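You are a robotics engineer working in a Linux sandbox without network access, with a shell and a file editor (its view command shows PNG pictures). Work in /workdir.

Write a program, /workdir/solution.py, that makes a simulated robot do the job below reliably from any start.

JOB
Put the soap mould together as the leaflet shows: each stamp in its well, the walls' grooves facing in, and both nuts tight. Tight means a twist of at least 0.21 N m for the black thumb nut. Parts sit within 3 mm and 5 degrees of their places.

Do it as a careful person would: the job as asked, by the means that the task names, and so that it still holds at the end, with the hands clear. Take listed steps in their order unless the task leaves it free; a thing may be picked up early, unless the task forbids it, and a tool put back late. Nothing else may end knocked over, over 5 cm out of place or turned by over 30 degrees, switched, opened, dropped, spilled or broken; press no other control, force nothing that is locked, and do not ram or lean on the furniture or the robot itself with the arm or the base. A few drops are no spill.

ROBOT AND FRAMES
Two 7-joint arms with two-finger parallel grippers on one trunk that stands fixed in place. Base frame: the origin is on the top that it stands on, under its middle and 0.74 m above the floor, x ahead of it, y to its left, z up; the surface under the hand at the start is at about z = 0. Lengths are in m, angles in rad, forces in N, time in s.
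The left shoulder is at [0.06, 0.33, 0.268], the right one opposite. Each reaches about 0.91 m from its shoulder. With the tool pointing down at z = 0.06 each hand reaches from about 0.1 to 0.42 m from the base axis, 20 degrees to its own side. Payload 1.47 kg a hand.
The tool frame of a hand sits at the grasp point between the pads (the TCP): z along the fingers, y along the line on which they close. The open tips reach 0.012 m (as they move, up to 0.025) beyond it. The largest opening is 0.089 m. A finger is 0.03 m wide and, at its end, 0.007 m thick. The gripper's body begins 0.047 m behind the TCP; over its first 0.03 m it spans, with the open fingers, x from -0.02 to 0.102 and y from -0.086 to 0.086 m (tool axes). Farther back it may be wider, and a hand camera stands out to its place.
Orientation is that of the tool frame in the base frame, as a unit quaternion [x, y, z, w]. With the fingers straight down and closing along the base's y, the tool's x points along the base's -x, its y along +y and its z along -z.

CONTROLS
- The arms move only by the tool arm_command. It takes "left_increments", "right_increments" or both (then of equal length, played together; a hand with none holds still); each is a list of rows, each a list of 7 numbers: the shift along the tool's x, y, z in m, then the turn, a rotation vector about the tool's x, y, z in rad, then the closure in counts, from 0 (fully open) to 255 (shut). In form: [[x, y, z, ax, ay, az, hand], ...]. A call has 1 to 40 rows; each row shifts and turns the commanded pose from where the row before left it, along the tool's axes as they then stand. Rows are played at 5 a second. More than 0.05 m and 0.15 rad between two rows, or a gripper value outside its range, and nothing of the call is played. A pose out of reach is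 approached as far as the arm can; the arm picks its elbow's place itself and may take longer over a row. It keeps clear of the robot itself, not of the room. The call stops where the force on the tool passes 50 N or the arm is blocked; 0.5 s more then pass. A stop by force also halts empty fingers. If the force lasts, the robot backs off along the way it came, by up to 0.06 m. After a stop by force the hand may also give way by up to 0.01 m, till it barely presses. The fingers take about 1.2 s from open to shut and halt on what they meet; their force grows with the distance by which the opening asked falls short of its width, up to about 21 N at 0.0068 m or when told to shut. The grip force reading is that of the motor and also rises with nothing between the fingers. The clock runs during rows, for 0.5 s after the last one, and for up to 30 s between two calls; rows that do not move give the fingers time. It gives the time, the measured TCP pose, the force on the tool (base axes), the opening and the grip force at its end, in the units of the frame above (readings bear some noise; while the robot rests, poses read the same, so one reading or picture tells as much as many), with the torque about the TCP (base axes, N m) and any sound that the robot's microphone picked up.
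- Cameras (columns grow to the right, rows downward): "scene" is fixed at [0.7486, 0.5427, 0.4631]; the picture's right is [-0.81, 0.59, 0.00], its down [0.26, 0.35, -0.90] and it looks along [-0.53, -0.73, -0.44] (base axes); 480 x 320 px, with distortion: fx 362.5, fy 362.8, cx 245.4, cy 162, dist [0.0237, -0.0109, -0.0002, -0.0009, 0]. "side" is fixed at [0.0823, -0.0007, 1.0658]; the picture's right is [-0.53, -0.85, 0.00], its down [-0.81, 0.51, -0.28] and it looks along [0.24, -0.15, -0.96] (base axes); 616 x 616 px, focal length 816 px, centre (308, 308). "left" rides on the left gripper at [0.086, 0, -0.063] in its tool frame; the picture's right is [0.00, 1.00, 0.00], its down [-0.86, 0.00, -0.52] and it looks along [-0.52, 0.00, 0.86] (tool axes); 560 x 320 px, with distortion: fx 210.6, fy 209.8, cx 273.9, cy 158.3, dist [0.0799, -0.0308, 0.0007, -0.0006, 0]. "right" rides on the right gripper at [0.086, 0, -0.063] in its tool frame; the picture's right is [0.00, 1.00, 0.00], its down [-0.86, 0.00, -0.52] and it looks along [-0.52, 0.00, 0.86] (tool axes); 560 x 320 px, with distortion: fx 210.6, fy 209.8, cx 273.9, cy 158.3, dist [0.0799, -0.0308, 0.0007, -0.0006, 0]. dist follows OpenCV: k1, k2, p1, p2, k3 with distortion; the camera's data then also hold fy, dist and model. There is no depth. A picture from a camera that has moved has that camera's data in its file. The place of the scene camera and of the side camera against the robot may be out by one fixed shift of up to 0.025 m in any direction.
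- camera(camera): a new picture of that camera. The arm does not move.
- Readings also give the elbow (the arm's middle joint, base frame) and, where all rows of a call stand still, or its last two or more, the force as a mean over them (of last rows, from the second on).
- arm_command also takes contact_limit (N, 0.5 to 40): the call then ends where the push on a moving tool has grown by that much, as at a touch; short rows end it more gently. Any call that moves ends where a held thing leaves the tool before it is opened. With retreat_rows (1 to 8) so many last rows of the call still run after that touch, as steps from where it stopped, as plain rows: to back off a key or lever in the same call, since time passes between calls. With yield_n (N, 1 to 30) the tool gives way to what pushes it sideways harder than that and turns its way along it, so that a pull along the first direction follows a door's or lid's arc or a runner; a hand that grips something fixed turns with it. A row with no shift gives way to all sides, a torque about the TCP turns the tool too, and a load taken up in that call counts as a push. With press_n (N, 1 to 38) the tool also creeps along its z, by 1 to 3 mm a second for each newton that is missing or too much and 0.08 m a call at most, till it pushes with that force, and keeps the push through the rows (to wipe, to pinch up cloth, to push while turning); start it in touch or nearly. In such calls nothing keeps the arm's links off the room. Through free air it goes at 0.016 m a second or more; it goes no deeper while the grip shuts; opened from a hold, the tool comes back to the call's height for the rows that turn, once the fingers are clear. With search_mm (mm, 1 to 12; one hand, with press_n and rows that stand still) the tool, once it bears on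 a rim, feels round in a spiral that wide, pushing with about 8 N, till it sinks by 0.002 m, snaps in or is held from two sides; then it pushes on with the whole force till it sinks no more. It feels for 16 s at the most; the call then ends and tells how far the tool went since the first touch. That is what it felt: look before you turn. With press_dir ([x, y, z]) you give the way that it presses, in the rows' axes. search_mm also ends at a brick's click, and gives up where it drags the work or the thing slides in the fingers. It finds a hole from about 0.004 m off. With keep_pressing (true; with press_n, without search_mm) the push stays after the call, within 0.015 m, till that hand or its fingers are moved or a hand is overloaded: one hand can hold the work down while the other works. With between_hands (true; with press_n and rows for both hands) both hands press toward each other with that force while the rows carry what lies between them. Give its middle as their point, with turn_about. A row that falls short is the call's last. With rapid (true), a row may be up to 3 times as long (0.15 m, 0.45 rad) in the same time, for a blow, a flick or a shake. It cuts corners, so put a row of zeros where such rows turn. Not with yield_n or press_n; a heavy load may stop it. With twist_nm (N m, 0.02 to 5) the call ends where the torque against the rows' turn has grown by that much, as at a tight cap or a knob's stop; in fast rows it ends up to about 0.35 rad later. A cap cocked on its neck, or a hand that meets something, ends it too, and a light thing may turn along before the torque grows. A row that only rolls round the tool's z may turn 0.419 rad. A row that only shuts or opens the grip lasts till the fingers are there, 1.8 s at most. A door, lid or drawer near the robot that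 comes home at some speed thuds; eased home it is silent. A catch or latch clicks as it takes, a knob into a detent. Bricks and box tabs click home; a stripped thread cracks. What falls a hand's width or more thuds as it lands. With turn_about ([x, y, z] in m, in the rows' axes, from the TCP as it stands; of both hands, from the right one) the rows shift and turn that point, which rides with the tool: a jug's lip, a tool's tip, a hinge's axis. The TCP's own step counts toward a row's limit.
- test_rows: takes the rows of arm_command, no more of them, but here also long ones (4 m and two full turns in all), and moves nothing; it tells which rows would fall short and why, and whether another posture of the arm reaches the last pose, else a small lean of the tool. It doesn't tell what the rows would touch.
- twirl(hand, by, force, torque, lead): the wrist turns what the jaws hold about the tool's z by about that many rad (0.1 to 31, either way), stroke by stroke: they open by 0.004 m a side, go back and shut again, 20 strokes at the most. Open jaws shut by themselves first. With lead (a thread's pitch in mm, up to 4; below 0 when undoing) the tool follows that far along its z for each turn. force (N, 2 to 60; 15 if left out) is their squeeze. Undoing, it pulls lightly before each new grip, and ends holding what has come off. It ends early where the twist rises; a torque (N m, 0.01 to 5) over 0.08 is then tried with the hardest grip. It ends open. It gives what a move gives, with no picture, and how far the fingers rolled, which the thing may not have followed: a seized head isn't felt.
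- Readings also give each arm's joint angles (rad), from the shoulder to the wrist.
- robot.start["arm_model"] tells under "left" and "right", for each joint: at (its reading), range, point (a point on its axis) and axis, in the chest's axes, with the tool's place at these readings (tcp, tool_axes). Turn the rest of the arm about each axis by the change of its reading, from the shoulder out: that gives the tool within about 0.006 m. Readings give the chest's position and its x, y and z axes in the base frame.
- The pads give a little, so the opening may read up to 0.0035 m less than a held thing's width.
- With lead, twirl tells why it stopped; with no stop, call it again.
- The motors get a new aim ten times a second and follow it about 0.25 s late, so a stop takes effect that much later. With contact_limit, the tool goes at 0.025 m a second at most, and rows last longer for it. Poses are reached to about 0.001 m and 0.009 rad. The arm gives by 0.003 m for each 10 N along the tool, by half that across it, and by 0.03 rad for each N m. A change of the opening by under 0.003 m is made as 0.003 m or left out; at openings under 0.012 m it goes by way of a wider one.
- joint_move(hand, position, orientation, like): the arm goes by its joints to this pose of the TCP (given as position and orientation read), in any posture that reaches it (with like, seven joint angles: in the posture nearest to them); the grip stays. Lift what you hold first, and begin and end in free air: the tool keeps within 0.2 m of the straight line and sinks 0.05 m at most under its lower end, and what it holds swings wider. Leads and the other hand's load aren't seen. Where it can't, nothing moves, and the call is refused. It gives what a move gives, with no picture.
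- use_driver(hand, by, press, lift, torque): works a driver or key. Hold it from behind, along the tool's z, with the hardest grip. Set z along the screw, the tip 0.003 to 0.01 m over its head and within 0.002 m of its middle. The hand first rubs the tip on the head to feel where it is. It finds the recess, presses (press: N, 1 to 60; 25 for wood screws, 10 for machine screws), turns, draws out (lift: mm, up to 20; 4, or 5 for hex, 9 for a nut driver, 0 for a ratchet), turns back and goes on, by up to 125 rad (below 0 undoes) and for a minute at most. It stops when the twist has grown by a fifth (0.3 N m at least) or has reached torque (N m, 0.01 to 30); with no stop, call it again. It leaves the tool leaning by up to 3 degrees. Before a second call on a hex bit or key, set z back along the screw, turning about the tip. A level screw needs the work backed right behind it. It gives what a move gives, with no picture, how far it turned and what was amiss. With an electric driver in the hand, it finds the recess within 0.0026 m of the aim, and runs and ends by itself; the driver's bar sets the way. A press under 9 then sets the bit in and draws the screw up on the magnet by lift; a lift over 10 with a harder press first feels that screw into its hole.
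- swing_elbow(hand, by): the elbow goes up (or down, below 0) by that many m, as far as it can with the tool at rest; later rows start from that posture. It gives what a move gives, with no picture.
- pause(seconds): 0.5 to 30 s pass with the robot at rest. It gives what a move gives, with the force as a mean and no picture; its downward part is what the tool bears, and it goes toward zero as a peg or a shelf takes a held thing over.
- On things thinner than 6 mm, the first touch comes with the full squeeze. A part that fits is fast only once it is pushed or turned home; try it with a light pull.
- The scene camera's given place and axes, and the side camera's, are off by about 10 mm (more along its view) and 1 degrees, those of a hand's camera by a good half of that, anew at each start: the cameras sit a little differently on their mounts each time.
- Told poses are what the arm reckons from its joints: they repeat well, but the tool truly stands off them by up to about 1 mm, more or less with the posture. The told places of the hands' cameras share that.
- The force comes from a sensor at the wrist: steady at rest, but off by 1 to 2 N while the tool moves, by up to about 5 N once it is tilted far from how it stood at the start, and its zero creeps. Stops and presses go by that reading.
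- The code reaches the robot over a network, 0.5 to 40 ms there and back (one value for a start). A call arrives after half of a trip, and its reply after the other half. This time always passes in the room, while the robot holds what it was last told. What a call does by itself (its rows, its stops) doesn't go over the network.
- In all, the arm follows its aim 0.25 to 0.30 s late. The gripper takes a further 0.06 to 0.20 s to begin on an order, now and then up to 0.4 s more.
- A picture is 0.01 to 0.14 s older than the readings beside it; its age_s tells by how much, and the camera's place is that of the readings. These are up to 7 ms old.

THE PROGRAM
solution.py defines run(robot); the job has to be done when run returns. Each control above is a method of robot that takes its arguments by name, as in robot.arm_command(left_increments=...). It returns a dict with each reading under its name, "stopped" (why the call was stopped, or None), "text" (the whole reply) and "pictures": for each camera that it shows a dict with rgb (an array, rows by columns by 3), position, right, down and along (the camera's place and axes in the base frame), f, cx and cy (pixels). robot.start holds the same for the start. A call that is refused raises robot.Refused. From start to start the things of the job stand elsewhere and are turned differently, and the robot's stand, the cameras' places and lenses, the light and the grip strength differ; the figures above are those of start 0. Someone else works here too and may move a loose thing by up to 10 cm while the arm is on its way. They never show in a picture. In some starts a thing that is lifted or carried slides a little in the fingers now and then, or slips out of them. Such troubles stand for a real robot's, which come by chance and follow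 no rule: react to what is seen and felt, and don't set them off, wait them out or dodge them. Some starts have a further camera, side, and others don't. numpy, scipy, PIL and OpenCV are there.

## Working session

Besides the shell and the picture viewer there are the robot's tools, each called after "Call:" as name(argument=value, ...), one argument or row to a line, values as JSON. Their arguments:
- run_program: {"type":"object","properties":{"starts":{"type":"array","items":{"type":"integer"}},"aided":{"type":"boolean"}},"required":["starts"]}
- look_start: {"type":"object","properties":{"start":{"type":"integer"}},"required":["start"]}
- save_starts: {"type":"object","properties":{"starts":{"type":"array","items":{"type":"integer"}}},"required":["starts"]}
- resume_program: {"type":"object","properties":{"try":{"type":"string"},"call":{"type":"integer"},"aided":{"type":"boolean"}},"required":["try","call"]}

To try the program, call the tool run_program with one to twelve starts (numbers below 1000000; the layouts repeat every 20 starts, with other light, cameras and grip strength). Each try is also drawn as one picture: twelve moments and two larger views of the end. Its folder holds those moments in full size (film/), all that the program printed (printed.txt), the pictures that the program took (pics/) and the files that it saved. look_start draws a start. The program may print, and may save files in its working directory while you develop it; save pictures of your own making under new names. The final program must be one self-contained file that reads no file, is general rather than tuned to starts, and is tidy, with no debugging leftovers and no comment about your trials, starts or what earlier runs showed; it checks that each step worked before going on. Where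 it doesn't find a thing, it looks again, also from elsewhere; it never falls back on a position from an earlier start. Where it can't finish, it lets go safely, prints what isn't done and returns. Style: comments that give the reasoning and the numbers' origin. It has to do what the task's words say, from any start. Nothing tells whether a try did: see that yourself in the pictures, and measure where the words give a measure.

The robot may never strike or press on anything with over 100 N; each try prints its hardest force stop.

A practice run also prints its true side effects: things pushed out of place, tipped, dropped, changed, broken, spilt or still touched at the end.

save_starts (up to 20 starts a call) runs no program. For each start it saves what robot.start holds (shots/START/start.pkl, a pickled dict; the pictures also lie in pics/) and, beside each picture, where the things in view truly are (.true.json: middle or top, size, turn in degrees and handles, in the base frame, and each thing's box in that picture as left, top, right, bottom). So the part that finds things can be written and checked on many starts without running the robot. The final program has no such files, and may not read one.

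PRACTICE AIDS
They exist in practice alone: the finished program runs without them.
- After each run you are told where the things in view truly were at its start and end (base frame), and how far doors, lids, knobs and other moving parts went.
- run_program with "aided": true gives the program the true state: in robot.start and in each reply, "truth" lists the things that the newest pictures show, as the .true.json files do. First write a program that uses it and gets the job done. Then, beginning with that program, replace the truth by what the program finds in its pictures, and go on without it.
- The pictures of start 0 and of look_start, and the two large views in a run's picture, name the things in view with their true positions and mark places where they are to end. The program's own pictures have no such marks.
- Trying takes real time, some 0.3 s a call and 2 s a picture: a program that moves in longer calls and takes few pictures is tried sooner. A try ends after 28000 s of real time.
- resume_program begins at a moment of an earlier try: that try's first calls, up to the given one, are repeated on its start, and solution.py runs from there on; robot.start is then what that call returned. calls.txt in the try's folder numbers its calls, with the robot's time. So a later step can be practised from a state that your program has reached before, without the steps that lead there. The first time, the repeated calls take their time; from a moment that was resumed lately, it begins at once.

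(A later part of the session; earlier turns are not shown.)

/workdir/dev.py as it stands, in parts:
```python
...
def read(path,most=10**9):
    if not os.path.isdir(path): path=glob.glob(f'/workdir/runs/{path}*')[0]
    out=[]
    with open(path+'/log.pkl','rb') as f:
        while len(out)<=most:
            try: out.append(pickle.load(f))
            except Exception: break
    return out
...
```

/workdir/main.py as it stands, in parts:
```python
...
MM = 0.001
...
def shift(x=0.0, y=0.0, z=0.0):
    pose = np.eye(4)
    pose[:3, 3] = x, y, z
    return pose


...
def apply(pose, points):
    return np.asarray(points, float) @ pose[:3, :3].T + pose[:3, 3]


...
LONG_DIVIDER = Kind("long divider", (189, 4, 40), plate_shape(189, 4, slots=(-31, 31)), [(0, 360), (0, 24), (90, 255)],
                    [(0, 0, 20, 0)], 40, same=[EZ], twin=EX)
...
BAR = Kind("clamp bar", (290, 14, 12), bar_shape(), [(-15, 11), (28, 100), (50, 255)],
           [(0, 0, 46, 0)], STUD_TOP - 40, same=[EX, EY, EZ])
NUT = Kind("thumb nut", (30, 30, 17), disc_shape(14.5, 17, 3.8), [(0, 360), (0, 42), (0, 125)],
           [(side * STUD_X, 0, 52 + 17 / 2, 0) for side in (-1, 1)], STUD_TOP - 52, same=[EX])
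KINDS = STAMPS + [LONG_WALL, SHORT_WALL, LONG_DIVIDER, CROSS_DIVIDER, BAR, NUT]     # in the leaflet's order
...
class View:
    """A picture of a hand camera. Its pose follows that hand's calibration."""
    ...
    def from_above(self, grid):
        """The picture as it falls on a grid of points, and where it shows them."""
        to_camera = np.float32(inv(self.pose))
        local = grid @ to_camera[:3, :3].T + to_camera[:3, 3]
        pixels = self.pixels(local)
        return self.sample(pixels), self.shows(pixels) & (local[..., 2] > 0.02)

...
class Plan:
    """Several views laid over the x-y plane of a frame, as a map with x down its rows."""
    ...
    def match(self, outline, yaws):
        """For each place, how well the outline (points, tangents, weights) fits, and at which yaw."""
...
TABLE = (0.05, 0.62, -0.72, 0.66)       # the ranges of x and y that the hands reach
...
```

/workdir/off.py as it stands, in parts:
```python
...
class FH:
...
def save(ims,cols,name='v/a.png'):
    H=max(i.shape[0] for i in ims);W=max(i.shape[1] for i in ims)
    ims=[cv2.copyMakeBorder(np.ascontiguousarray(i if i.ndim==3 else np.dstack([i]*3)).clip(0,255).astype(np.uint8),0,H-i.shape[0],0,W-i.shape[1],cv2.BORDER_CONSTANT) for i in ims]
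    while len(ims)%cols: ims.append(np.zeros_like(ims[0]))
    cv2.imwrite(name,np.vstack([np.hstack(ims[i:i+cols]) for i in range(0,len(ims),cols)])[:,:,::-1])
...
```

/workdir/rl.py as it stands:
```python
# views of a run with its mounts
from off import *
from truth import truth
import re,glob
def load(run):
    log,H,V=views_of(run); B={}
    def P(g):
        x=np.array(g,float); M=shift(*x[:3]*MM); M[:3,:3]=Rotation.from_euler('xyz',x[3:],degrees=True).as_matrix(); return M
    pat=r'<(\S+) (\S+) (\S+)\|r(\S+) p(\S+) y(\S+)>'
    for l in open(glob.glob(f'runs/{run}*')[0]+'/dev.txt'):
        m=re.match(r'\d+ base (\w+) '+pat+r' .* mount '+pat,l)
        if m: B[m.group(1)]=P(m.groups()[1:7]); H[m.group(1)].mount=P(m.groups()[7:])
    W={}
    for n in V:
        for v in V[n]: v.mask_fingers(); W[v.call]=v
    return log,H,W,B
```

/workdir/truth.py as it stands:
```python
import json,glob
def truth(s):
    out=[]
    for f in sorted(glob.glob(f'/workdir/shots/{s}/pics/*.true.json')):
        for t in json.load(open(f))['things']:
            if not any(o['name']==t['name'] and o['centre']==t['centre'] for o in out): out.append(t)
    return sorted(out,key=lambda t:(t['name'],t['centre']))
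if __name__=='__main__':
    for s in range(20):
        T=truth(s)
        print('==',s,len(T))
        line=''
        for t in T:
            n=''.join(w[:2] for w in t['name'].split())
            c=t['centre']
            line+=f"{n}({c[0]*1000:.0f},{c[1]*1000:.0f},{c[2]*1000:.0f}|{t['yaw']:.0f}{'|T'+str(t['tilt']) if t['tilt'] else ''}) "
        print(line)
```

```bash
cd /workdir && cat mock.py
```

```text
# Kinematic mock of the robot with perfect vision: exercises the planner and the job's logic.
import main, pickle, sys, time
from main import *
from truth import truth
import dev
np.set_printoptions(suppress=True,precision=2,linewidth=170)
class Body:
    def __init__(s,kind,pose): s.kind,s.pose,s.held,s.seat=kind,pose,{},None
def layout(n):
    T=truth(n); b=[t for t in T if 'base' in t['name']][0]
    B=shift(*b['centre'][:2],BASE_TOP)@turn(EZ,b['yaw']*DEG); B=B@turn(EZ,np.pi*(B[1,0]>0))
    ld=[t for t in T if 'long div' in t['name']][0]['centre']
    L=shift((0.51 if ld[0]>0.31 else 0.46)+0.074,round((ld[1]-0.3)/0.05)*0.05-0.005,0.134)@LEAFLET_SLOPE
    out=[]
    for t in T:
        k=NUT if 'nut' in t['name'] else next((k for k in KINDS if k.name==t['name']),None)
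        if k:
            p=shift(*t['centre'])@turn(EZ,t['yaw']*DEG)
            if t['tilt']:
                if k.round: p=shift(*t['centre'])@turn(EZ,np.pi/2*(t['centre'][0]>0.49))@turn(EX,t['tilt']*DEG)
                else: p=p@turn(EX if t['tilt']>10 else EY,t['tilt']*DEG)
            elif k.round: p=shift(*t['centre'])
            out.append(Body(k,p))
    if sum(b.kind is NUT for b in out)<2:
        nut=[b for b in out if b.kind is NUT][0]; boxes=[x for b in out for x in moved(b.kind.shape.boxes,b.pose)]+moved(BASE.boxes,B)
        for a in range(0,360,30):
            p=shift(*nut.pose[:2,3]+0.06*np.array([np.cos(a*DEG),np.sin(a*DEG)]),0.0085)
            if clearance(moved(NUT.shape.boxes,p),boxes)>0.015: break
        out.append(Body(NUT,p))
    return B,L,out
class Mock:
    class Refused(Exception): pass
    def __init__(s,n):
        s.start=pickle.load(open(f'/workdir/shots/{n}/start.pkl','rb')); s.B,s.L,s.bodies=layout(n); s.H={}
        for name in ('left','right'):
            a=Arm(s.start,name); a.pose=shift(*s.start[name+'_position']); a.pose[:3,:3]=Rotation.from_quat(s.start[name+'_orientation']).as_matrix()
            a.q=np.array(s.start[name+'_joint angles']); a.open=0.0889; s.H[name]=a; a.name=name
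        s.hook=None; s.notes=[]
    def reply(s,stopped=None,**kw):
        r=dict(stopped=stopped,text=str(stopped),t=0,pictures={},**kw)
        for n,a in s.H.items():
            r.update({n+'_position':a.pose[:3,3].tolist(),n+'_orientation':Rotation.from_matrix(a.pose[:3,:3]).as_quat().tolist(),n+'_joint angles':a.q.tolist(),n+'_opening':a.open,n+'_ft_force':[0,0,0],n+'_wrist_torque':[0,0,0]})
        return r
    def put(s,a,pose):
        a.pose=pose
        for b in s.bodies:
            if a.name in b.held: b.pose=pose@b.held[a.name]
    def floor(s,b):
        loc=inv(s.B)@b.pose
        for seat in b.kind.seats:
            if np.linalg.norm((loc-seat)[:2,3])<0.003 and abs(loc[2,2])>0.99: return BASE_TOP+seat[2,3]+NUT.entry*(b.kind is NUT and not b.seat)
        return b.kind.below_middle(b.pose)+(BASE_TOP if (abs(loc[:2,3])<[.148,.076]).all() else 0)
    def grip(s,a,c):
        w=np.interp(-c,-np.array(COUNTS),OPENINGS) if False else np.interp(c,COUNTS[::-1],OPENINGS[::-1])
        for b in s.bodies:
            if a.name in b.held:
                if w>a.open+1e-3:
                    del b.held[a.name]
                    if not b.held: s.settle(b)
                else: return
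        if c==255 and a.open>0:
            for b in s.bodies:
                tip=apply(a.pose,[0,0,0.018]); 
                if clearance([Box(shift(*tip),[0.005]*3)],moved(b.kind.shape.boxes,b.pose))<0:
                    y=abs((inv(b.pose)@a.pose)[:3,1]); a.open=b.kind.width if b.kind.round and y[2]<0.7 else b.kind.size[y.argmax()]
                    b.held[a.name]=inv(a.pose)@b.pose; return
        a.open=w
    def settle(s,b):
        if b.kind.round and abs(b.pose[2,2])>0.55: b.pose=shift(*b.pose[:3,3])
        b.pose=shift(z=s.floor(b)-b.pose[2,3])@b.pose
    def arm_command(s,contact_limit=None,**kw):
        (key,rows),=kw.items(); a=s.H[key.split('_')[0]]
        assert 1<=len(rows)<=40
        for r in rows:
            if np.linalg.norm(r[:3])>0.05 or np.linalg.norm(r[3:6])>0.15: raise AssertionError('row too long')
            new=a.pose@step(r[:6])
            for b in s.bodies:
                if a.name in b.held and contact_limit and new[2,3]<a.pose[2,3]-1e-5 and (new@b.held[a.name])[2,3]<s.floor(b)-1e-4:
                    return s.reply("touch; row's line")
            s.put(a,new); s.grip(a,r[6])
            q=a.solve(a.pose,a.q)
            if q is not None: a.q=q
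            s.collide(a)
            if s.hook and s.hook(s,a): return s.reply('the held thing left the tool')
        return s.reply()
    def collide(s,a):
        mine=moved(gripper_boxes(a.open),a.pose)
        for b in s.bodies:
            if not b.held and np.linalg.norm((b.pose-a.pose)[:3,3])<0.3 and clearance(mine,moved(b.kind.shape.boxes,b.pose))<-0.002: s.note(f'{a.name} hits {b.kind.name}')
        for o in s.H.values():
            if o is not a and clearance(mine,moved(gripper_boxes(o.open),o.pose))<0: s.note('hands collide')
    def note(s,t):
        if t not in s.notes: s.notes.append(t); dev.dev('NOTE',t)
    def test_rows(s,**kw): return {'text':'every row is in reach'}
    def joint_move(s,hand,position,orientation,like):
        a=s.H[hand]; p=shift(*position); p[:3,:3]=Rotation.from_quat(orientation).as_matrix(); s.put(a,p); a.q=np.array(like); s.collide(a); return s.reply()
    def twirl(s,hand,by,**kw):
        a=s.H[hand]; st=None
        for b in s.bodies:
            if b.kind is NUT and np.linalg.norm((b.pose-a.pose)[:3,3])<0.03:
                low=BASE_TOP+NUT.seats[0][2,3]; b.seat=True; b.pose=shift(z=-by*1.25e-3/2/np.pi)@b.pose
                if b.pose[2,3]<low: st='the twist at the wrist rose to the torque asked for'
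        return s.reply(st,**{'fingers rolled':by})
    def camera(s,camera):
        c=s.H[camera].pose@CAMERA_IN_TOOL
        return {'pictures':{camera:dict(rgb=np.full((320,560,3),100,np.uint8),right=c[:3,0],down=c[:3,1],along=c[:3,2],f=210,cx=280,cy=160)}}
def patch(M):
    def fit(views,shape,start,spread,reaches=(5,),others=(),mount_of=None,motions=()):
        if not views: return Fit(start,0,0)
        if shape is BASE: cands=[M.B,M.B@turn(EZ,np.pi)]
        else: cands=[b.pose@al for b in M.bodies if b.kind.shape is shape for al in b.kind.alike if np.linalg.norm((b.pose-start)[:3,3])<0.02 ]
        best=min(cands,key=lambda p:distance(p,start),default=None)
        if best is not None and shape is not BASE and len(shape.boxes)==3 and shape is not BAR.shape:
            n=best[:3,2]*np.sign(best[:3,2]@start[:3,2]); p=start.copy(); p[:3,3]=best[:3,3]
            p[:3,:3]=Rotation.align_vectors([n],[start[:3,2]])[0].as_matrix()@start[:3,:3]; best=p
        if best is None or distance(best,start)>0.012: return Fit(start,0.1,60)
        return Fit(best,0.8,60)
    main.fit=fit; main.colour_share=lambda views,kind,pose,others=(): float(any(b.kind is kind and np.linalg.norm((b.pose-pose)[:3,3])<0.01 for b in M.bodies))
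    main.find_base=lambda views,others=(): Fit(M.B,0.8,200); main.calibrate=lambda h,v,b: Fit(M.B,0.8,200); main.find_leaflet=lambda v: M.L
    def find(self,kind,count,others):
        a=self.area
        return [Thing(kind,b.pose.copy(),0.8) for b in M.bodies if b.kind is kind and not b.held and a[0]<b.pose[0,3]<a[1] and a[2]<b.pose[1,3]<a[3]
                and clearance(moved(kind.shape.boxes,b.pose),others)>-0.003][:count]
    Search.find=find
def play(n,prepare=None,verbose=False):
    M=Mock(n); patch(M)
    if prepare: prepare(M)
    lines=[]
    def log(*a):
        l=' '.join(dev.fmt(x) for x in a)
        if verbose or l.split()[0] in ('MISHAP','spare','handover','NOTE','no'): print('  ',r.n,l[:230])
    main.dev=dev.dev=log; r=dev.Recorder(M,write=False); t=time.time(); main.run(r)
    bad=[b.kind.name for b in M.bodies if min(np.linalg.norm((M.B@q-b.pose)[:3,3]) for q in b.kind.seats)>0.003]
    print(n,'calls',r.n,'bad',bad,round(time.time()-t),'s',flush=True)
if __name__=='__main__':
    for n in sys.argv[1:]: play(int(n))
```

```bash
cd /workdir && cat truth.py; python -c "
from truth import truth
for n in (0,7):
    for t in truth(n): print(n,t)
"; ls shots/7 shots/7/pics 2>/dev/null | head -30; cat shots/7/pics/000_side.true.json 2>/dev/null | head -c 1500
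```

```text
import json,glob
def truth(s):
    out=[]
    for f in sorted(glob.glob(f'/workdir/shots/{s}/pics/*.true.json')):
        for t in json.load(open(f))['things']:
            if not any(o['name']==t['name'] and o['centre']==t['centre'] for o in out): out.append(t)
    return sorted(out,key=lambda t:(t['name'],t['centre']))
if __name__=='__main__':
    for s in range(20):
        T=truth(s)
        print('==',s,len(T))
        line=''
        for t in T:
            n=''.join(w[:2] for w in t['name'].split())
            c=t['centre']
            line+=f"{n}({c[0]*1000:.0f},{c[1]*1000:.0f},{c[2]*1000:.0f}|{t['yaw']:.0f}{'|T'+str(t['tilt']) if t['tilt'] else ''}) "
        print(line)
0 {'name': 'black thumb nut', 'centre': [0.335, -0.578, 0.009], 'size': [0.03, 0.03, 0.017], 'yaw': 124.0, 'tilt': 0, 'foot_top_z': [0.0, 0.017]}
0 {'name': 'clamp bar', 'centre': [0.37, -0.499, 0.022], 'size': [0.29, 0.026, 0.012], 'yaw': -4.0, 'tilt': 0, 'foot_top_z': [0.016, 0.028], 'box': [-22, 135, -17, 148]}
0 {'name': 'cross divider', 'centre': [0.447, 0.081, 0.028], 'size': [0.111, 0.004, 0.04], 'yaw': -90.0, 'tilt': 0, 'foot_top_z': [0.008, 0.048], 'box': [347, 96, 453, 110]}
0 {'name': 'cross divider', 'centre': [0.447, 0.215, 0.028], 'size': [0.111, 0.004, 0.04], 'yaw': -90.0, 'tilt': 0, 'foot_top_z': [0.008, 0.048], 'box': [449, 96, 568, 109]}
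0 {'name': 'honey stamp', 'centre': [0.451, -0.436, 0.015], 'size': [0.036, 0.036, 0.014], 'yaw': -90.0, 'tilt': 0, 'foot_top_z': [0.008, 0.023], 'box': [-22, 88, 19, 118]}
0 {'name': 'honey stamp', 'centre': [0.451, -0.366, 0.015], 'size': [0.036, 0.036, 0.014], 'yaw': -90.0, 'tilt': 0, 'foot_top_z': [0.008, 0.023], 'box': [31, 88, 72, 118]}
0 {'name': 'lavender stamp', 'centre': [0.222, -0.318, 0.007], 'size': [0.036, 0.036, 0.014], 'yaw': -157.0, 'tilt': 0, 'foot_top_z': [0.0, 0.015]}
0 {'name': 'lavender stamp', 'centre': [0.233, -0.383, 0.015], 'size': [0.036, 0.036, 0.014], 'yaw': -149.0, 'tilt': 0, 'foot_top_z': [0.008, 0.023]}
0 {'name': 'long divider', 'centre': [0.343, 0.149, 0.028], 'size': [0.189, 0.004, 0.04], 'yaw': -90.0, 'tilt': 0, 'foot_top_z': [0.008, 0.048], 'box': [392, -6, 562, 8]}
0 {'name': 'long wall', 'centre': [0.239, 0.149, 0.028], 'size': [0.18, 0.01, 0.04], 'yaw': 90.0, 'tilt': 0, 'foot_top_z': [0.008, 0.048]}
0 {'name': 'long wall', 'centre': [0.291, 0.149, 0.028], 'size': [0.18, 0.01, 0.04], 'yaw': 90.0, 'tilt': 0, 'foot_top_z': [0.008, 0.048]}
0 {'name': 'pine stamp', 'centre': [0.398, -0.376, 0.015], 'size': [0.036, 0.036, 0.014], 'yaw': 177.0, 'tilt': 0, 'foot_top_z': [0.008, 0.023], 'box': [-3, 41, 42, 76]}
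0 {'name': 'pine stamp', 'centre': [0.399, -0.434, 0.015], 'size': [0.036, 0.036, 0.014], 'yaw': -176.0, 'tilt': 0, 'foot_top_z': [0.008, 0.023], 'box': [-21, 46, -3, 78]}
0 {'name': 'short wall', 'centre': [0.395, 0.085, 0.028], 'size': [0.102, 0.01, 0.04], 'yaw': 90.0, 'tilt': 0, 'foot_top_z': [0.008, 0.048], 'box': [361, 49, 475, 66]}
0 {'name': 'short wall', 'centre': [0.395, 0.213, 0.028], 'size': [0.102, 0.01, 0.04], 'yaw': 90.0, 'tilt': 0, 'foot_top_z': [0.008, 0.048], 'box': [471, 49, 567, 64]}
0 {'name': 'soap mould base', 'centre': [0.367, -0.155, 0.047], 'size': [0.296, 0.152, 0.093], 'yaw': -88.0, 'tilt': 0, 'foot_top_z': [0.0, 0.093], 'box': [11, -8, 342, 108]}
7 {'name': 'black thumb nut', 'centre': [0.255, -0.264, 0.015], 'size': [0.03, 0.03, 0.017], 'yaw': 173.0, 'tilt': 90, 'foot_top_z': [-0.004, 0.033], 'box': [12, -9, 39, 5]}
7 {'name': 'clamp bar', 'centre': [0.35, -0.449, 0.022], 'size': [0.29, 0.026, 0.012], 'yaw': 0.0, 'tilt': 0, 'foot_top_z': [0.016, 0.028], 'box': [-22, 105, 4, 145]}
7 {'name': 'cross divider', 'centre': [0.438, 0.128, 0.028], 'size': [0.111, 0.004, 0.04], 'yaw': -90.0, 'tilt': 0, 'foot_top_z': [0.008, 0.048], 'box': [262, 111, 324, 121]}
7 {'name': 'cross divider', 'centre': [0.438, 0.262, 0.028], 'size': [0.111, 0.004, 0.04], 'yaw': -90.0, 'tilt': 0, 'foot_top_z': [0.008, 0.048], 'box': [331, 109, 401, 120]}
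7 {'name': 'honey stamp', 'centre': [0.451, -0.386, 0.015], 'size': [0.036, 0.036, 0.014], 'yaw': -90.0, 'tilt': 0, 'foot_top_z': [0.008, 0.023], 'box': [3, 110, 32, 132]}
7 {'name': 'honey stamp', 'centre': [0.454, -0.299, 0.015], 'size': [0.036, 0.036, 0.014], 'yaw': 106.0, 'tilt': 0, 'foot_top_z': [0.008, 0.023], 'box': [51, 111, 80, 132]}
7 {'name': 'lavender stamp', 'centre': [0.306, -0.393, 0.015], 'size': [0.036, 0.036, 0.014], 'yaw': -91.0, 'tilt': 0, 'foot_top_z': [0.008, 0.023]}
7 {'name': 'lavender stamp', 'centre': [0.359, -0.261, 0.007], 'size': [0.036, 0.036, 0.014], 'yaw': -164.0, 'tilt': 0, 'foot_top_z': [0.0, 0.015], 'box': [48, 55, 79, 79]}
7 {'name': 'long divider', 'centre': [0.334, 0.195, 0.028], 'size': [0.189, 0.004, 0.04], 'yaw': -90.0, 'tilt': 0, 'foot_top_z': [0.008, 0.048], 'box': [277, 47, 404, 56]}
7 {'name': 'long wall', 'centre': [0.23, 0.195, 0.028], 'size': [0.18, 0.01, 0.04], 'yaw': 90.0, 'tilt': 0, 'foot_top_z': [0.008, 0.048]}
7 {'name': 'long wall', 'centre': [0.282, 0.195, 0.028], 'size': [0.18, 0.01, 0.04], 'yaw': 90.0, 'tilt': 0, 'foot_top_z': [0.008, 0.048], 'box': [280, 3, 414, 17]}
7 {'name': 'pine stamp', 'centre': [0.379, -0.386, 0.015], 'size': [0.036, 0.036, 0.014], 'yaw': -90.0, 'tilt': 0, 'foot_top_z': [0.008, 0.023], 'box': [-21, 69, 9, 93]}
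7 {'name': 'pine stamp', 'centre': [0.379, -0.316, 0.015], 'size': [0.036, 0.036, 0.014], 'yaw': -90.0, 'tilt': 0, 'foot_top_z': [0.008, 0.023], 'box': [17, 69, 49, 93]}
7 {'name': 'short wall', 'centre': [0.333, 0.028, 0.005], 'size': [0.102, 0.01, 0.04], 'yaw': -159.0, 'tilt': 90, 'foot_top_z': [0.0, 0.01], 'box': [206, 10, 258, 86]}
7 {'name': 'short wall', 'centre': [0.386, 0.259, 0.028], 'size': [0.102, 0.01, 0.04], 'yaw': 90.0, 'tilt': 0, 'foot_top_z': [0.008, 0.048], 'box': [337, 78, 408, 91]}
7 {'name': 'soap mould base', 'centre': [0.323, -0.114, 0.047], 'size': [0.296, 0.152, 0.093], 'yaw': 12.0, 'tilt': 0, 'foot_top_z': [0.0, 0.093], 'box': [52, -10, 223, 140]}
shots/7:
pics
start.pkl

shots/7/pics:
000_left.json
000_left.png
000_left.true.json
000_right.json
000_right.png
000_right.true.json
000_scene.json
000_scene.png
000_scene.true.json
000_side.json
000_side.png
000_side.true.json
{"time_s": 0.0, "things": [{"name": "soap mould base", "centre": [0.323, -0.114, 0.047], "size": [0.296, 0.152, 0.093], "yaw": 12.0, "tilt": 0, "foot_top_z": [0.0, 0.093], "box": [261, 210, 416, 413]}, {"name": "long wall", "centre": [0.23, 0.195, 0.028], "size": [0.18, 0.01, 0.04], "yaw": 90.0, "tilt": 0, "foot_top_z": [0.008, 0.048], "box": [84, 380, 207, 406]}, {"name": "short wall", "centre": [0.386, 0.259, 0.028], "size": [0.102, 0.01, 0.04], "yaw": 90.0, "tilt": 0, "foot_top_z": [0.008, 0.048], "box": [62, 291, 134, 312]}, {"name": "cross divider", "centre": [0.438, 0.262, 0.028], "size": [0.111, 0.004, 0.04], "yaw": -90.0, "tilt": 0, "foot_top_z": [0.008, 0.048], "box": [56, 262, 132, 280]}, {"name": "long wall", "centre": [0.282, 0.195, 0.028], "size": [0.18, 0.01, 0.04], "yaw": 90.0, "tilt": 0, "foot_top_z": [0.008, 0.048], "box": [82, 347, 204, 373]}, {"name": "short wall",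 "centre": [0.333, 0.028, 0.005], "size": [0.102, 0.01, 0.04], "yaw": -159.0, "tilt": 90, "foot_top_z": [0.0, 0.01], "box": [222, 284, 274, 350]}, {"name": "cross divider", "centre": [0.438, 0.128, 0.028], "size": [0.111, 0.004, 0.04], "yaw": -90.0, "tilt": 0, "foot_top_z": [0.008, 0.048], "box": [170, 250, 213, 266]}, {"name": "long divider", "centre": [0.334, 0.195, 0.028], "size": [0.189, 0.004, 0.04], "yaw": -90.0, "tilt": 0, "foot_top_z": [0.008, 0.048], "box": [78, 315, 203, 339]}, {"name": "lavender stamp", "centre": [0.306, -0.393, 0.015], "size": [0.036, 0.036, 0.014], "yaw": -91.0, "tilt
```

View /workdir/start0/pics/000_side.png

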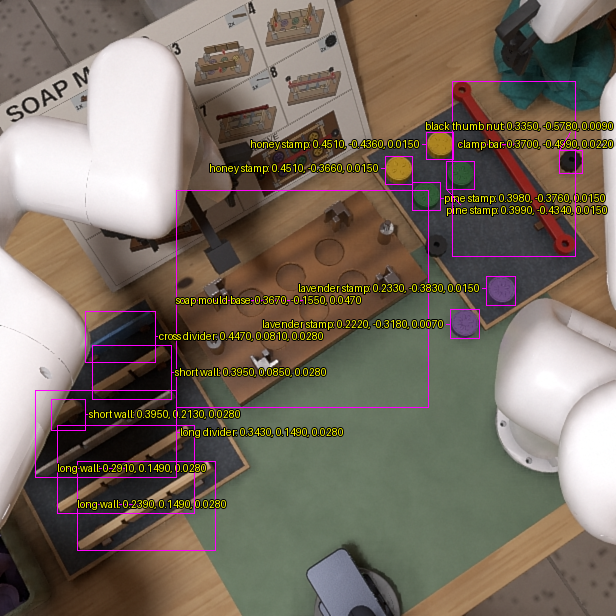

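```bash
cd /workdir && export OMP_NUM_THREADS=1 OPENBLAS_NUM_THREADS=1 && cat > sv.py <<'EOF'
# survey sets of run 020: python sv.py -> caches the first survey + calibration views
from rl import *
import pickle,os
STARTS=[102,103,104,105,106,107,108,110,111,114,116,118]
def P(g):
    x=np.array(g,float); M=shift(*x[:3]*MM); M[:3,:3]=Rotation.from_euler('xyz',x[3:],degrees=True).as_matrix(); return M
pat=r'<(\S+) (\S+) (\S+)\|r(\S+) p(\S+) y(\S+)>'
def survey(run,upto=None,first=0):
    d=glob.glob(f'runs/{run}*')[0]; H={n:FH(n) for n in ('left','right')}; B={}; L=None
    for l in open(d+'/dev.txt'):
        m=re.match(r'\d+ base (\w+) '+pat+r' .* mount '+pat,l)
        if m: B[m.group(1)]=P(m.groups()[1:7]); H[m.group(1)].mount=P(m.groups()[7:])
        m=re.match(r'(\d+) leaflet '+pat,l)
        if m: L=P(m.groups()[1:]); n=int(m.group(1)); break
    log=dev.read(d,upto or n); V=[]
    for i,(name,kw,r) in enumerate(log):
        for k in H:
            if k+'_opening' in r: H[k].opening=r[k+'_opening']; H[k].pose=shift(*r[k+'_position'])
        if name=='camera' and i>=first:
            v=View(r['pictures'][kw['camera']],H[kw['camera']]); v.raw=r['pictures'][kw['camera']]['rgb']; v.call=i; V.append(v)
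    return V,B,L
def mosaic(V,z,area=TABLE,pitch=1.5*MM):
    p=Plan(V,shift(z=z),area,pitch); x,y=np.meshgrid(*p.steps,indexing='ij'); grid=np.float32(apply(p.frame,np.stack([x,y,0*x],-1)))
    ims=[]
    for v in V:
        im,seen=v.from_above(grid); im[~seen]=np.nan; ims.append(im)
    return p,np.nan_to_num(np.nanmedian(np.array(ims),0))
if __name__=='__main__':
    import warnings; warnings.simplefilter('ignore')
    out=[]
    for s in STARTS:
        V,B,L=survey(f'020_start{s}'); p,im=mosaic(V,0.008,pitch=2*MM); out.append(np.ascontiguousarray(255*(im[::-1,::-1]/255)**0.7)); cv2.putText(out[-1],str(s),(4,14),0,0.5,(255,0,0),1)
    save(out,2)
EOF
time python sv.py
```

```text
real	0m21.027s
user	0m19.038s
sys	0m2.480s
```

View /workdir/v/a.png

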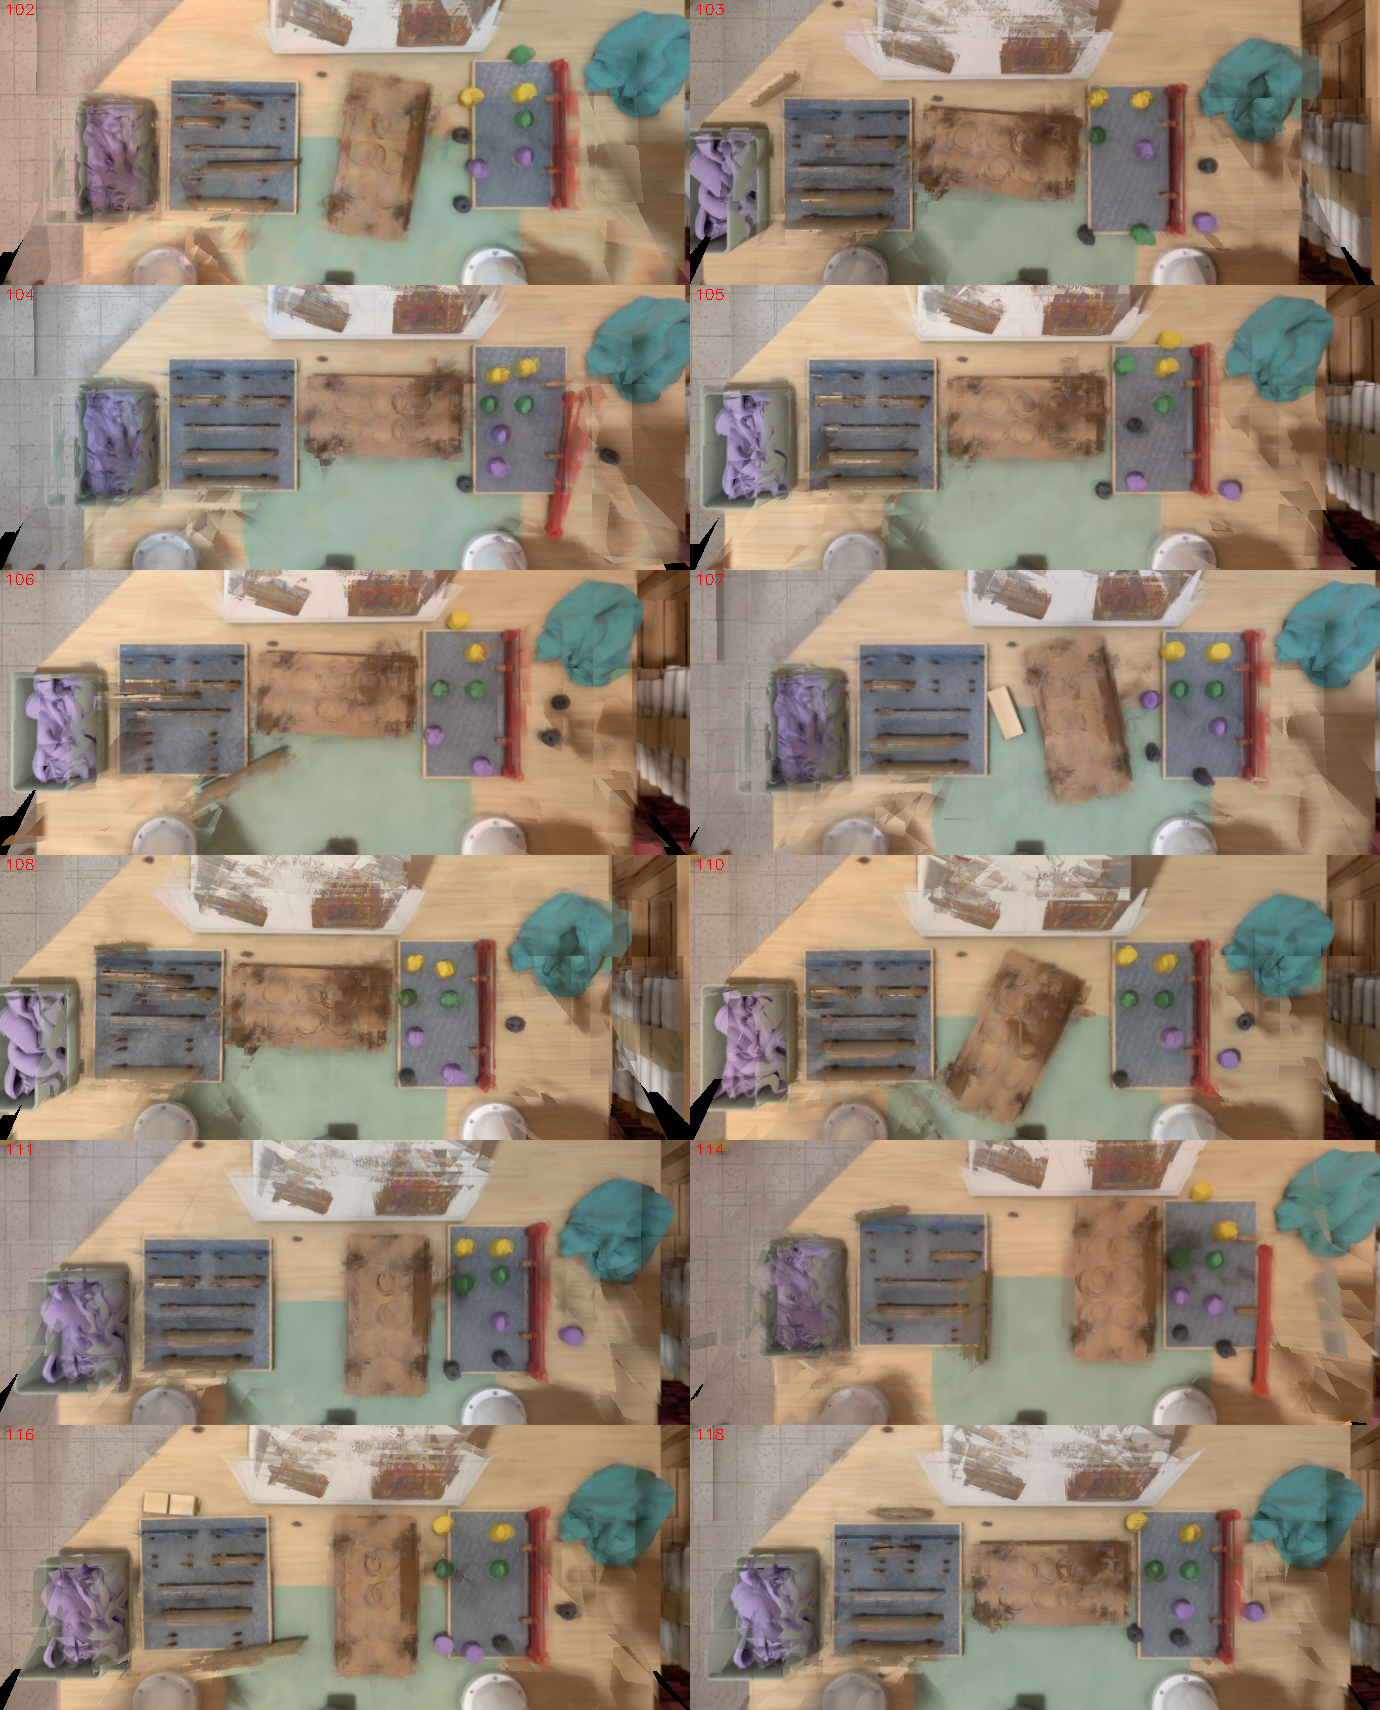

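```bash
cd /workdir && grep -h -E "slipped|SLID|SOUND" /dev/null; for d in runs/016* runs/019* runs/020*; do echo "== $d"; grep -E "slipped|SLID|SOUND" $d/dev.txt | head -8| cut -c1-150; done; cat col2.py; cat col.py
```

```text
== runs/016_start0
== runs/019_start0
138   SLID <-6.2 0.1 -4.5|r0.0 p0.6 y0.0>
140   SLID <3.4 0.1 2.7|r0.0 p-4.1 y-0.0>
145   SLID <-7.5 -0.2 -5.7|r0.0 p4.1 y-0.0>
174   SLID <-5.5 -0.0 -3.3|r0.0 p1.5 y0.0>
281   SLID <1.6 -0.0 1.6|r-0.0 p-3.0 y0.0>
323   SLID <2.4 -0.1 1.3|r-0.0 p1.3 y-0.0>
330   SLID <-3.6 0.0 -2.5|r0.0 p-0.3 y-0.0>
429 MISHAP the long wall slipped out of the fingers <290.6 149.1 144.9|r-0.1 p0.1 y89.9>
== runs/019_start21
105   SLID <1.8 -0.1 2.5|r-0.0 p-1.4 y0.0>
110   SLID <-1.5 0.2 -2.1|r-0.0 p-3.0 y-0.0>
113   SLID <5.3 -0.4 4.2|r-0.0 p1.0 y-0.0>
116   SLID <8.8 -0.2 3.1|r-0.0 p6.9 y-0.0>
119   SLID <-5.2 0.2 -5.6|r-0.0 p-4.8 y-0.0>
122   SLID <4.3 -0.2 4.3|r-0.0 p0.1 y-0.0>
125   SLID <-4.9 -0.2 -1.7|r-0.0 p-2.3 y-0.0>
130   SLID <-5.4 0.3 -3.0|r-0.0 p-0.4 y0.0>
== runs/019_start27
101   SLID <1.5 -0.0 2.5|r-0.0 p-0.6 y0.0>
115   SLID <-3.9 -0.0 -2.4|r-0.0 p-4.1 y-0.0>
146   SLID <8.1 0.1 -0.1|r0.0 p9.0 y0.0>
150   SLID <-6.7 0.1 -3.3|r-0.0 p-6.6 y0.0>
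154   SLID <0.8 -0.2 1.8|r0.0 p-9.5 y-0.0>
== runs/020_start102
384   SLID <-0.0 0.0 -3.8|r0.0 p0.0 y0.0>
== runs/020_start103
97 MISHAP the lavender stamp slipped out of the fingers <368.9 36.6 156.9|r0.8 p1.1 y50.0>
== runs/020_start104
== runs/020_start105
662   SLID <-0.0 -0.0 -2.3|r0.0 p0.0 y0.0>
== runs/020_start106
== runs/020_start107
1084   SLID <-0.0 -0.0 -3.7|r0.0 p-0.0 y0.0>
== runs/020_start108
235   SLID <0.0 -0.0 -4.6|r0.0 p0.0 y-0.0>
306 MISHAP the honey stamp slipped out of the fingers <376.5 -84.6 133.2|r-0.0 p0.5 y76.2>
332 MISHAP the honey stamp slipped out of the fingers <454.4 43.8 48.9|r5.1 p-88.9 y169.6>
438   SLID <0.0 0.0 -9.1|r-0.0 p0.0 y0.0>
752   SLID <0.0 0.0 -4.6|r-0.0 p-0.0 y-0.0>
1000   SLID <0.0 0.0 -4.2|r-0.0 p0.0 y-0.0>
1333   SLID <0.0 0.0 -3.9|r0.0 p-0.0 y0.0>
== runs/020_start110
174   SLID <-0.0 -0.0 -4.1|r-0.0 p0.0 y0.0>
363   SLID <0.0 0.0 12.7|r0.0 p0.0 y0.0>
== runs/020_start111
== runs/020_start114
== runs/020_start116
== runs/020_start118
from off import *
import pickle
out=pickle.load(open('col.pkl','rb'))
for k in KINDS:
    print(k.name,k.colour.tolist())
    for (n,run),d in out.items():
        if n==k.name:
            a=np.concatenate(list(d.values())); hsv=cv2.cvtColor(np.float32(a[None]),cv2.COLOR_RGB2HSV)[0]; hsv[:,1]*=100
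            if k is BAR: hsv[:,0]=(hsv[:,0]+180)%360-180
            sh=[k.coloured(x[None])[0].mean() for x in d.values()]
            print('  ',run[-3:],len(d),*[np.percentile(hsv[:,i],[5,50,95]).round().astype(int) for i in range(3)],'share min %.2f mean %.2f'%(min(sh),np.mean(sh)))
from rl import *
import pickle,sys
pat=r'<(\S+) (\S+) (\S+)\|r(\S+) p(\S+) y(\S+)>'
def P(g):
    x=np.array(g,float); M=shift(*x[:3]*MM); M[:3,:3]=Rotation.from_euler('xyz',x[3:],degrees=True).as_matrix(); return M
out={}
for d in sorted(glob.glob('runs/020_*')):
    run=d[5:]; log,H,W,B=load(run); calls=sorted(W); del log
    T=truth(int(run.split('start')[1])%20)
    def add(k,pose,c,n):
        for cc in [x for x in calls if x<=c][-n:]:
            v=W[cc]; pts=apply(pose,k.core); pts=pts[pts[:,2]>=np.median(pts[:,2])-2*MM]; px=v.project(pts); keep=v.shows(px)&((pts-v.pose[:3,3])@v.pose[:3,2]>0)
            if keep.any(): out.setdefault((k.name,run),{})[cc,tuple(pose[:2,3].round(2))]=v.sample(px[None])[0,keep]
    for l in open(d+'/dev.txt'):
        m=re.match(r'(\d+)   measure ([a-z ]+) .* -> '+pat+r' (\S+)',l) or re.match(r'(\d+)   refresh (long divider) '+pat+r' (\S+)',l)
        if m:
            k=next(k for k in KINDS if k.name==m.group(2)); p=P(m.groups()[2:8])
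            if float(m.group(9))>0.62 or any(t['name']==k.name and np.linalg.norm(np.array(t['centre'])-p[:3,3])<0.003 for t in T): add(k,p,int(m.group(1)),2)
        m=re.match(r'(\d+)   check ([a-z ]+) '+pat+r' (\S+)',l)
pickle.dump(out,open('col.pkl','wb'))
```

```bash
cd /workdir && export OMP_NUM_THREADS=1 OPENBLAS_NUM_THREADS=1 && python - <<'EOF'
from off import *
import pickle
out=pickle.load(open('col.pkl','rb'))
for off in (0,30):
  print('offset',off)
  for k in KINDS:
    rows=[]
    for (n,run),d in out.items():
        if n==k.name:
            for x in d.values():
                hsv=cv2.cvtColor(np.float32(x[None]),cv2.COLOR_RGB2HSV)[0]; hsv[:,1]*=100*hsv[:,2]/(hsv[:,2]+off)
                if k is BAR or k is NUT or k is LONG_DIVIDER: hsv[:,0]=(hsv[:,0]+180)%360-180
                rows.append(np.median(hsv,0))
    a=np.array(rows)
    print(' ',k.name,len(a),*[np.percentile(a[:,i],[0,2,50,98,100]).round().astype(int) for i in range(3)])
EOF
```

```text
offset 0
  lavender stamp 107 [257 258 283 321 329] [25 30 37 42 46] [ 43  51 132 181 183]
  pine stamp 94 [ 82  93 118 141 144] [29 32 41 53 57] [ 31  33  93 136 139]
  honey stamp 99 [34 35 40 48 49] [57 59 76 89 92] [ 72  78 188 248 253]
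  long wall 188 [23 24 28 32 36] [31 32 54 61 62] [ 91  97 120 217 239]
  short wall 116 [24 24 27 32 34] [29 32 52 60 61] [ 79  83 122 210 239]
  long divider 85 [-112  -34   24   27   27] [ 1  3 30 34 34] [105 111 141 233 251]
  cross divider 64 [211 212 215 217 217] [21 23 39 54 55] [ 63  68  92 130 142]
  clamp bar 32 [-4 -2  2  4  4] [41 45 71 83 83] [143 145 166 205 217]
  thumb nut 75 [-139 -137    5   62  109] [ 3  4 11 27 44] [ 22  28  60 109 113]
offset 30
  lavender stamp 107 [257 258 283 321 329] [18 23 29 33 33] [ 43  51 132 181 183]
  pine stamp 94 [ 82  93 118 141 144] [24 25 29 35 37] [ 31  33  93 136 139]
  honey stamp 99 [34 35 40 48 49] [50 51 64 70 70] [ 72  78 188 248 253]
  long wall 188 [23 24 28 32 36] [27 28 44 49 51] [ 91  97 120 217 239]
  short wall 116 [24 24 27 32 34] [25 27 42 50 50] [ 79  83 122 210 239]
  long divider 85 [-112  -34   24   27   27] [ 1  2 24 28 29] [105 111 141 233 251]
  cross divider 64 [211 212 215 217 217] [15 16 29 43 43] [ 63  68  92 130 142]
  clamp bar 32 [-4 -2  2  4  4] [36 39 60 69 69] [143 145 166 205 217]
  thumb nut 75 [-139 -137    5   62  109] [ 2  2  8 14 22] [ 22  28  60 109 113]
```

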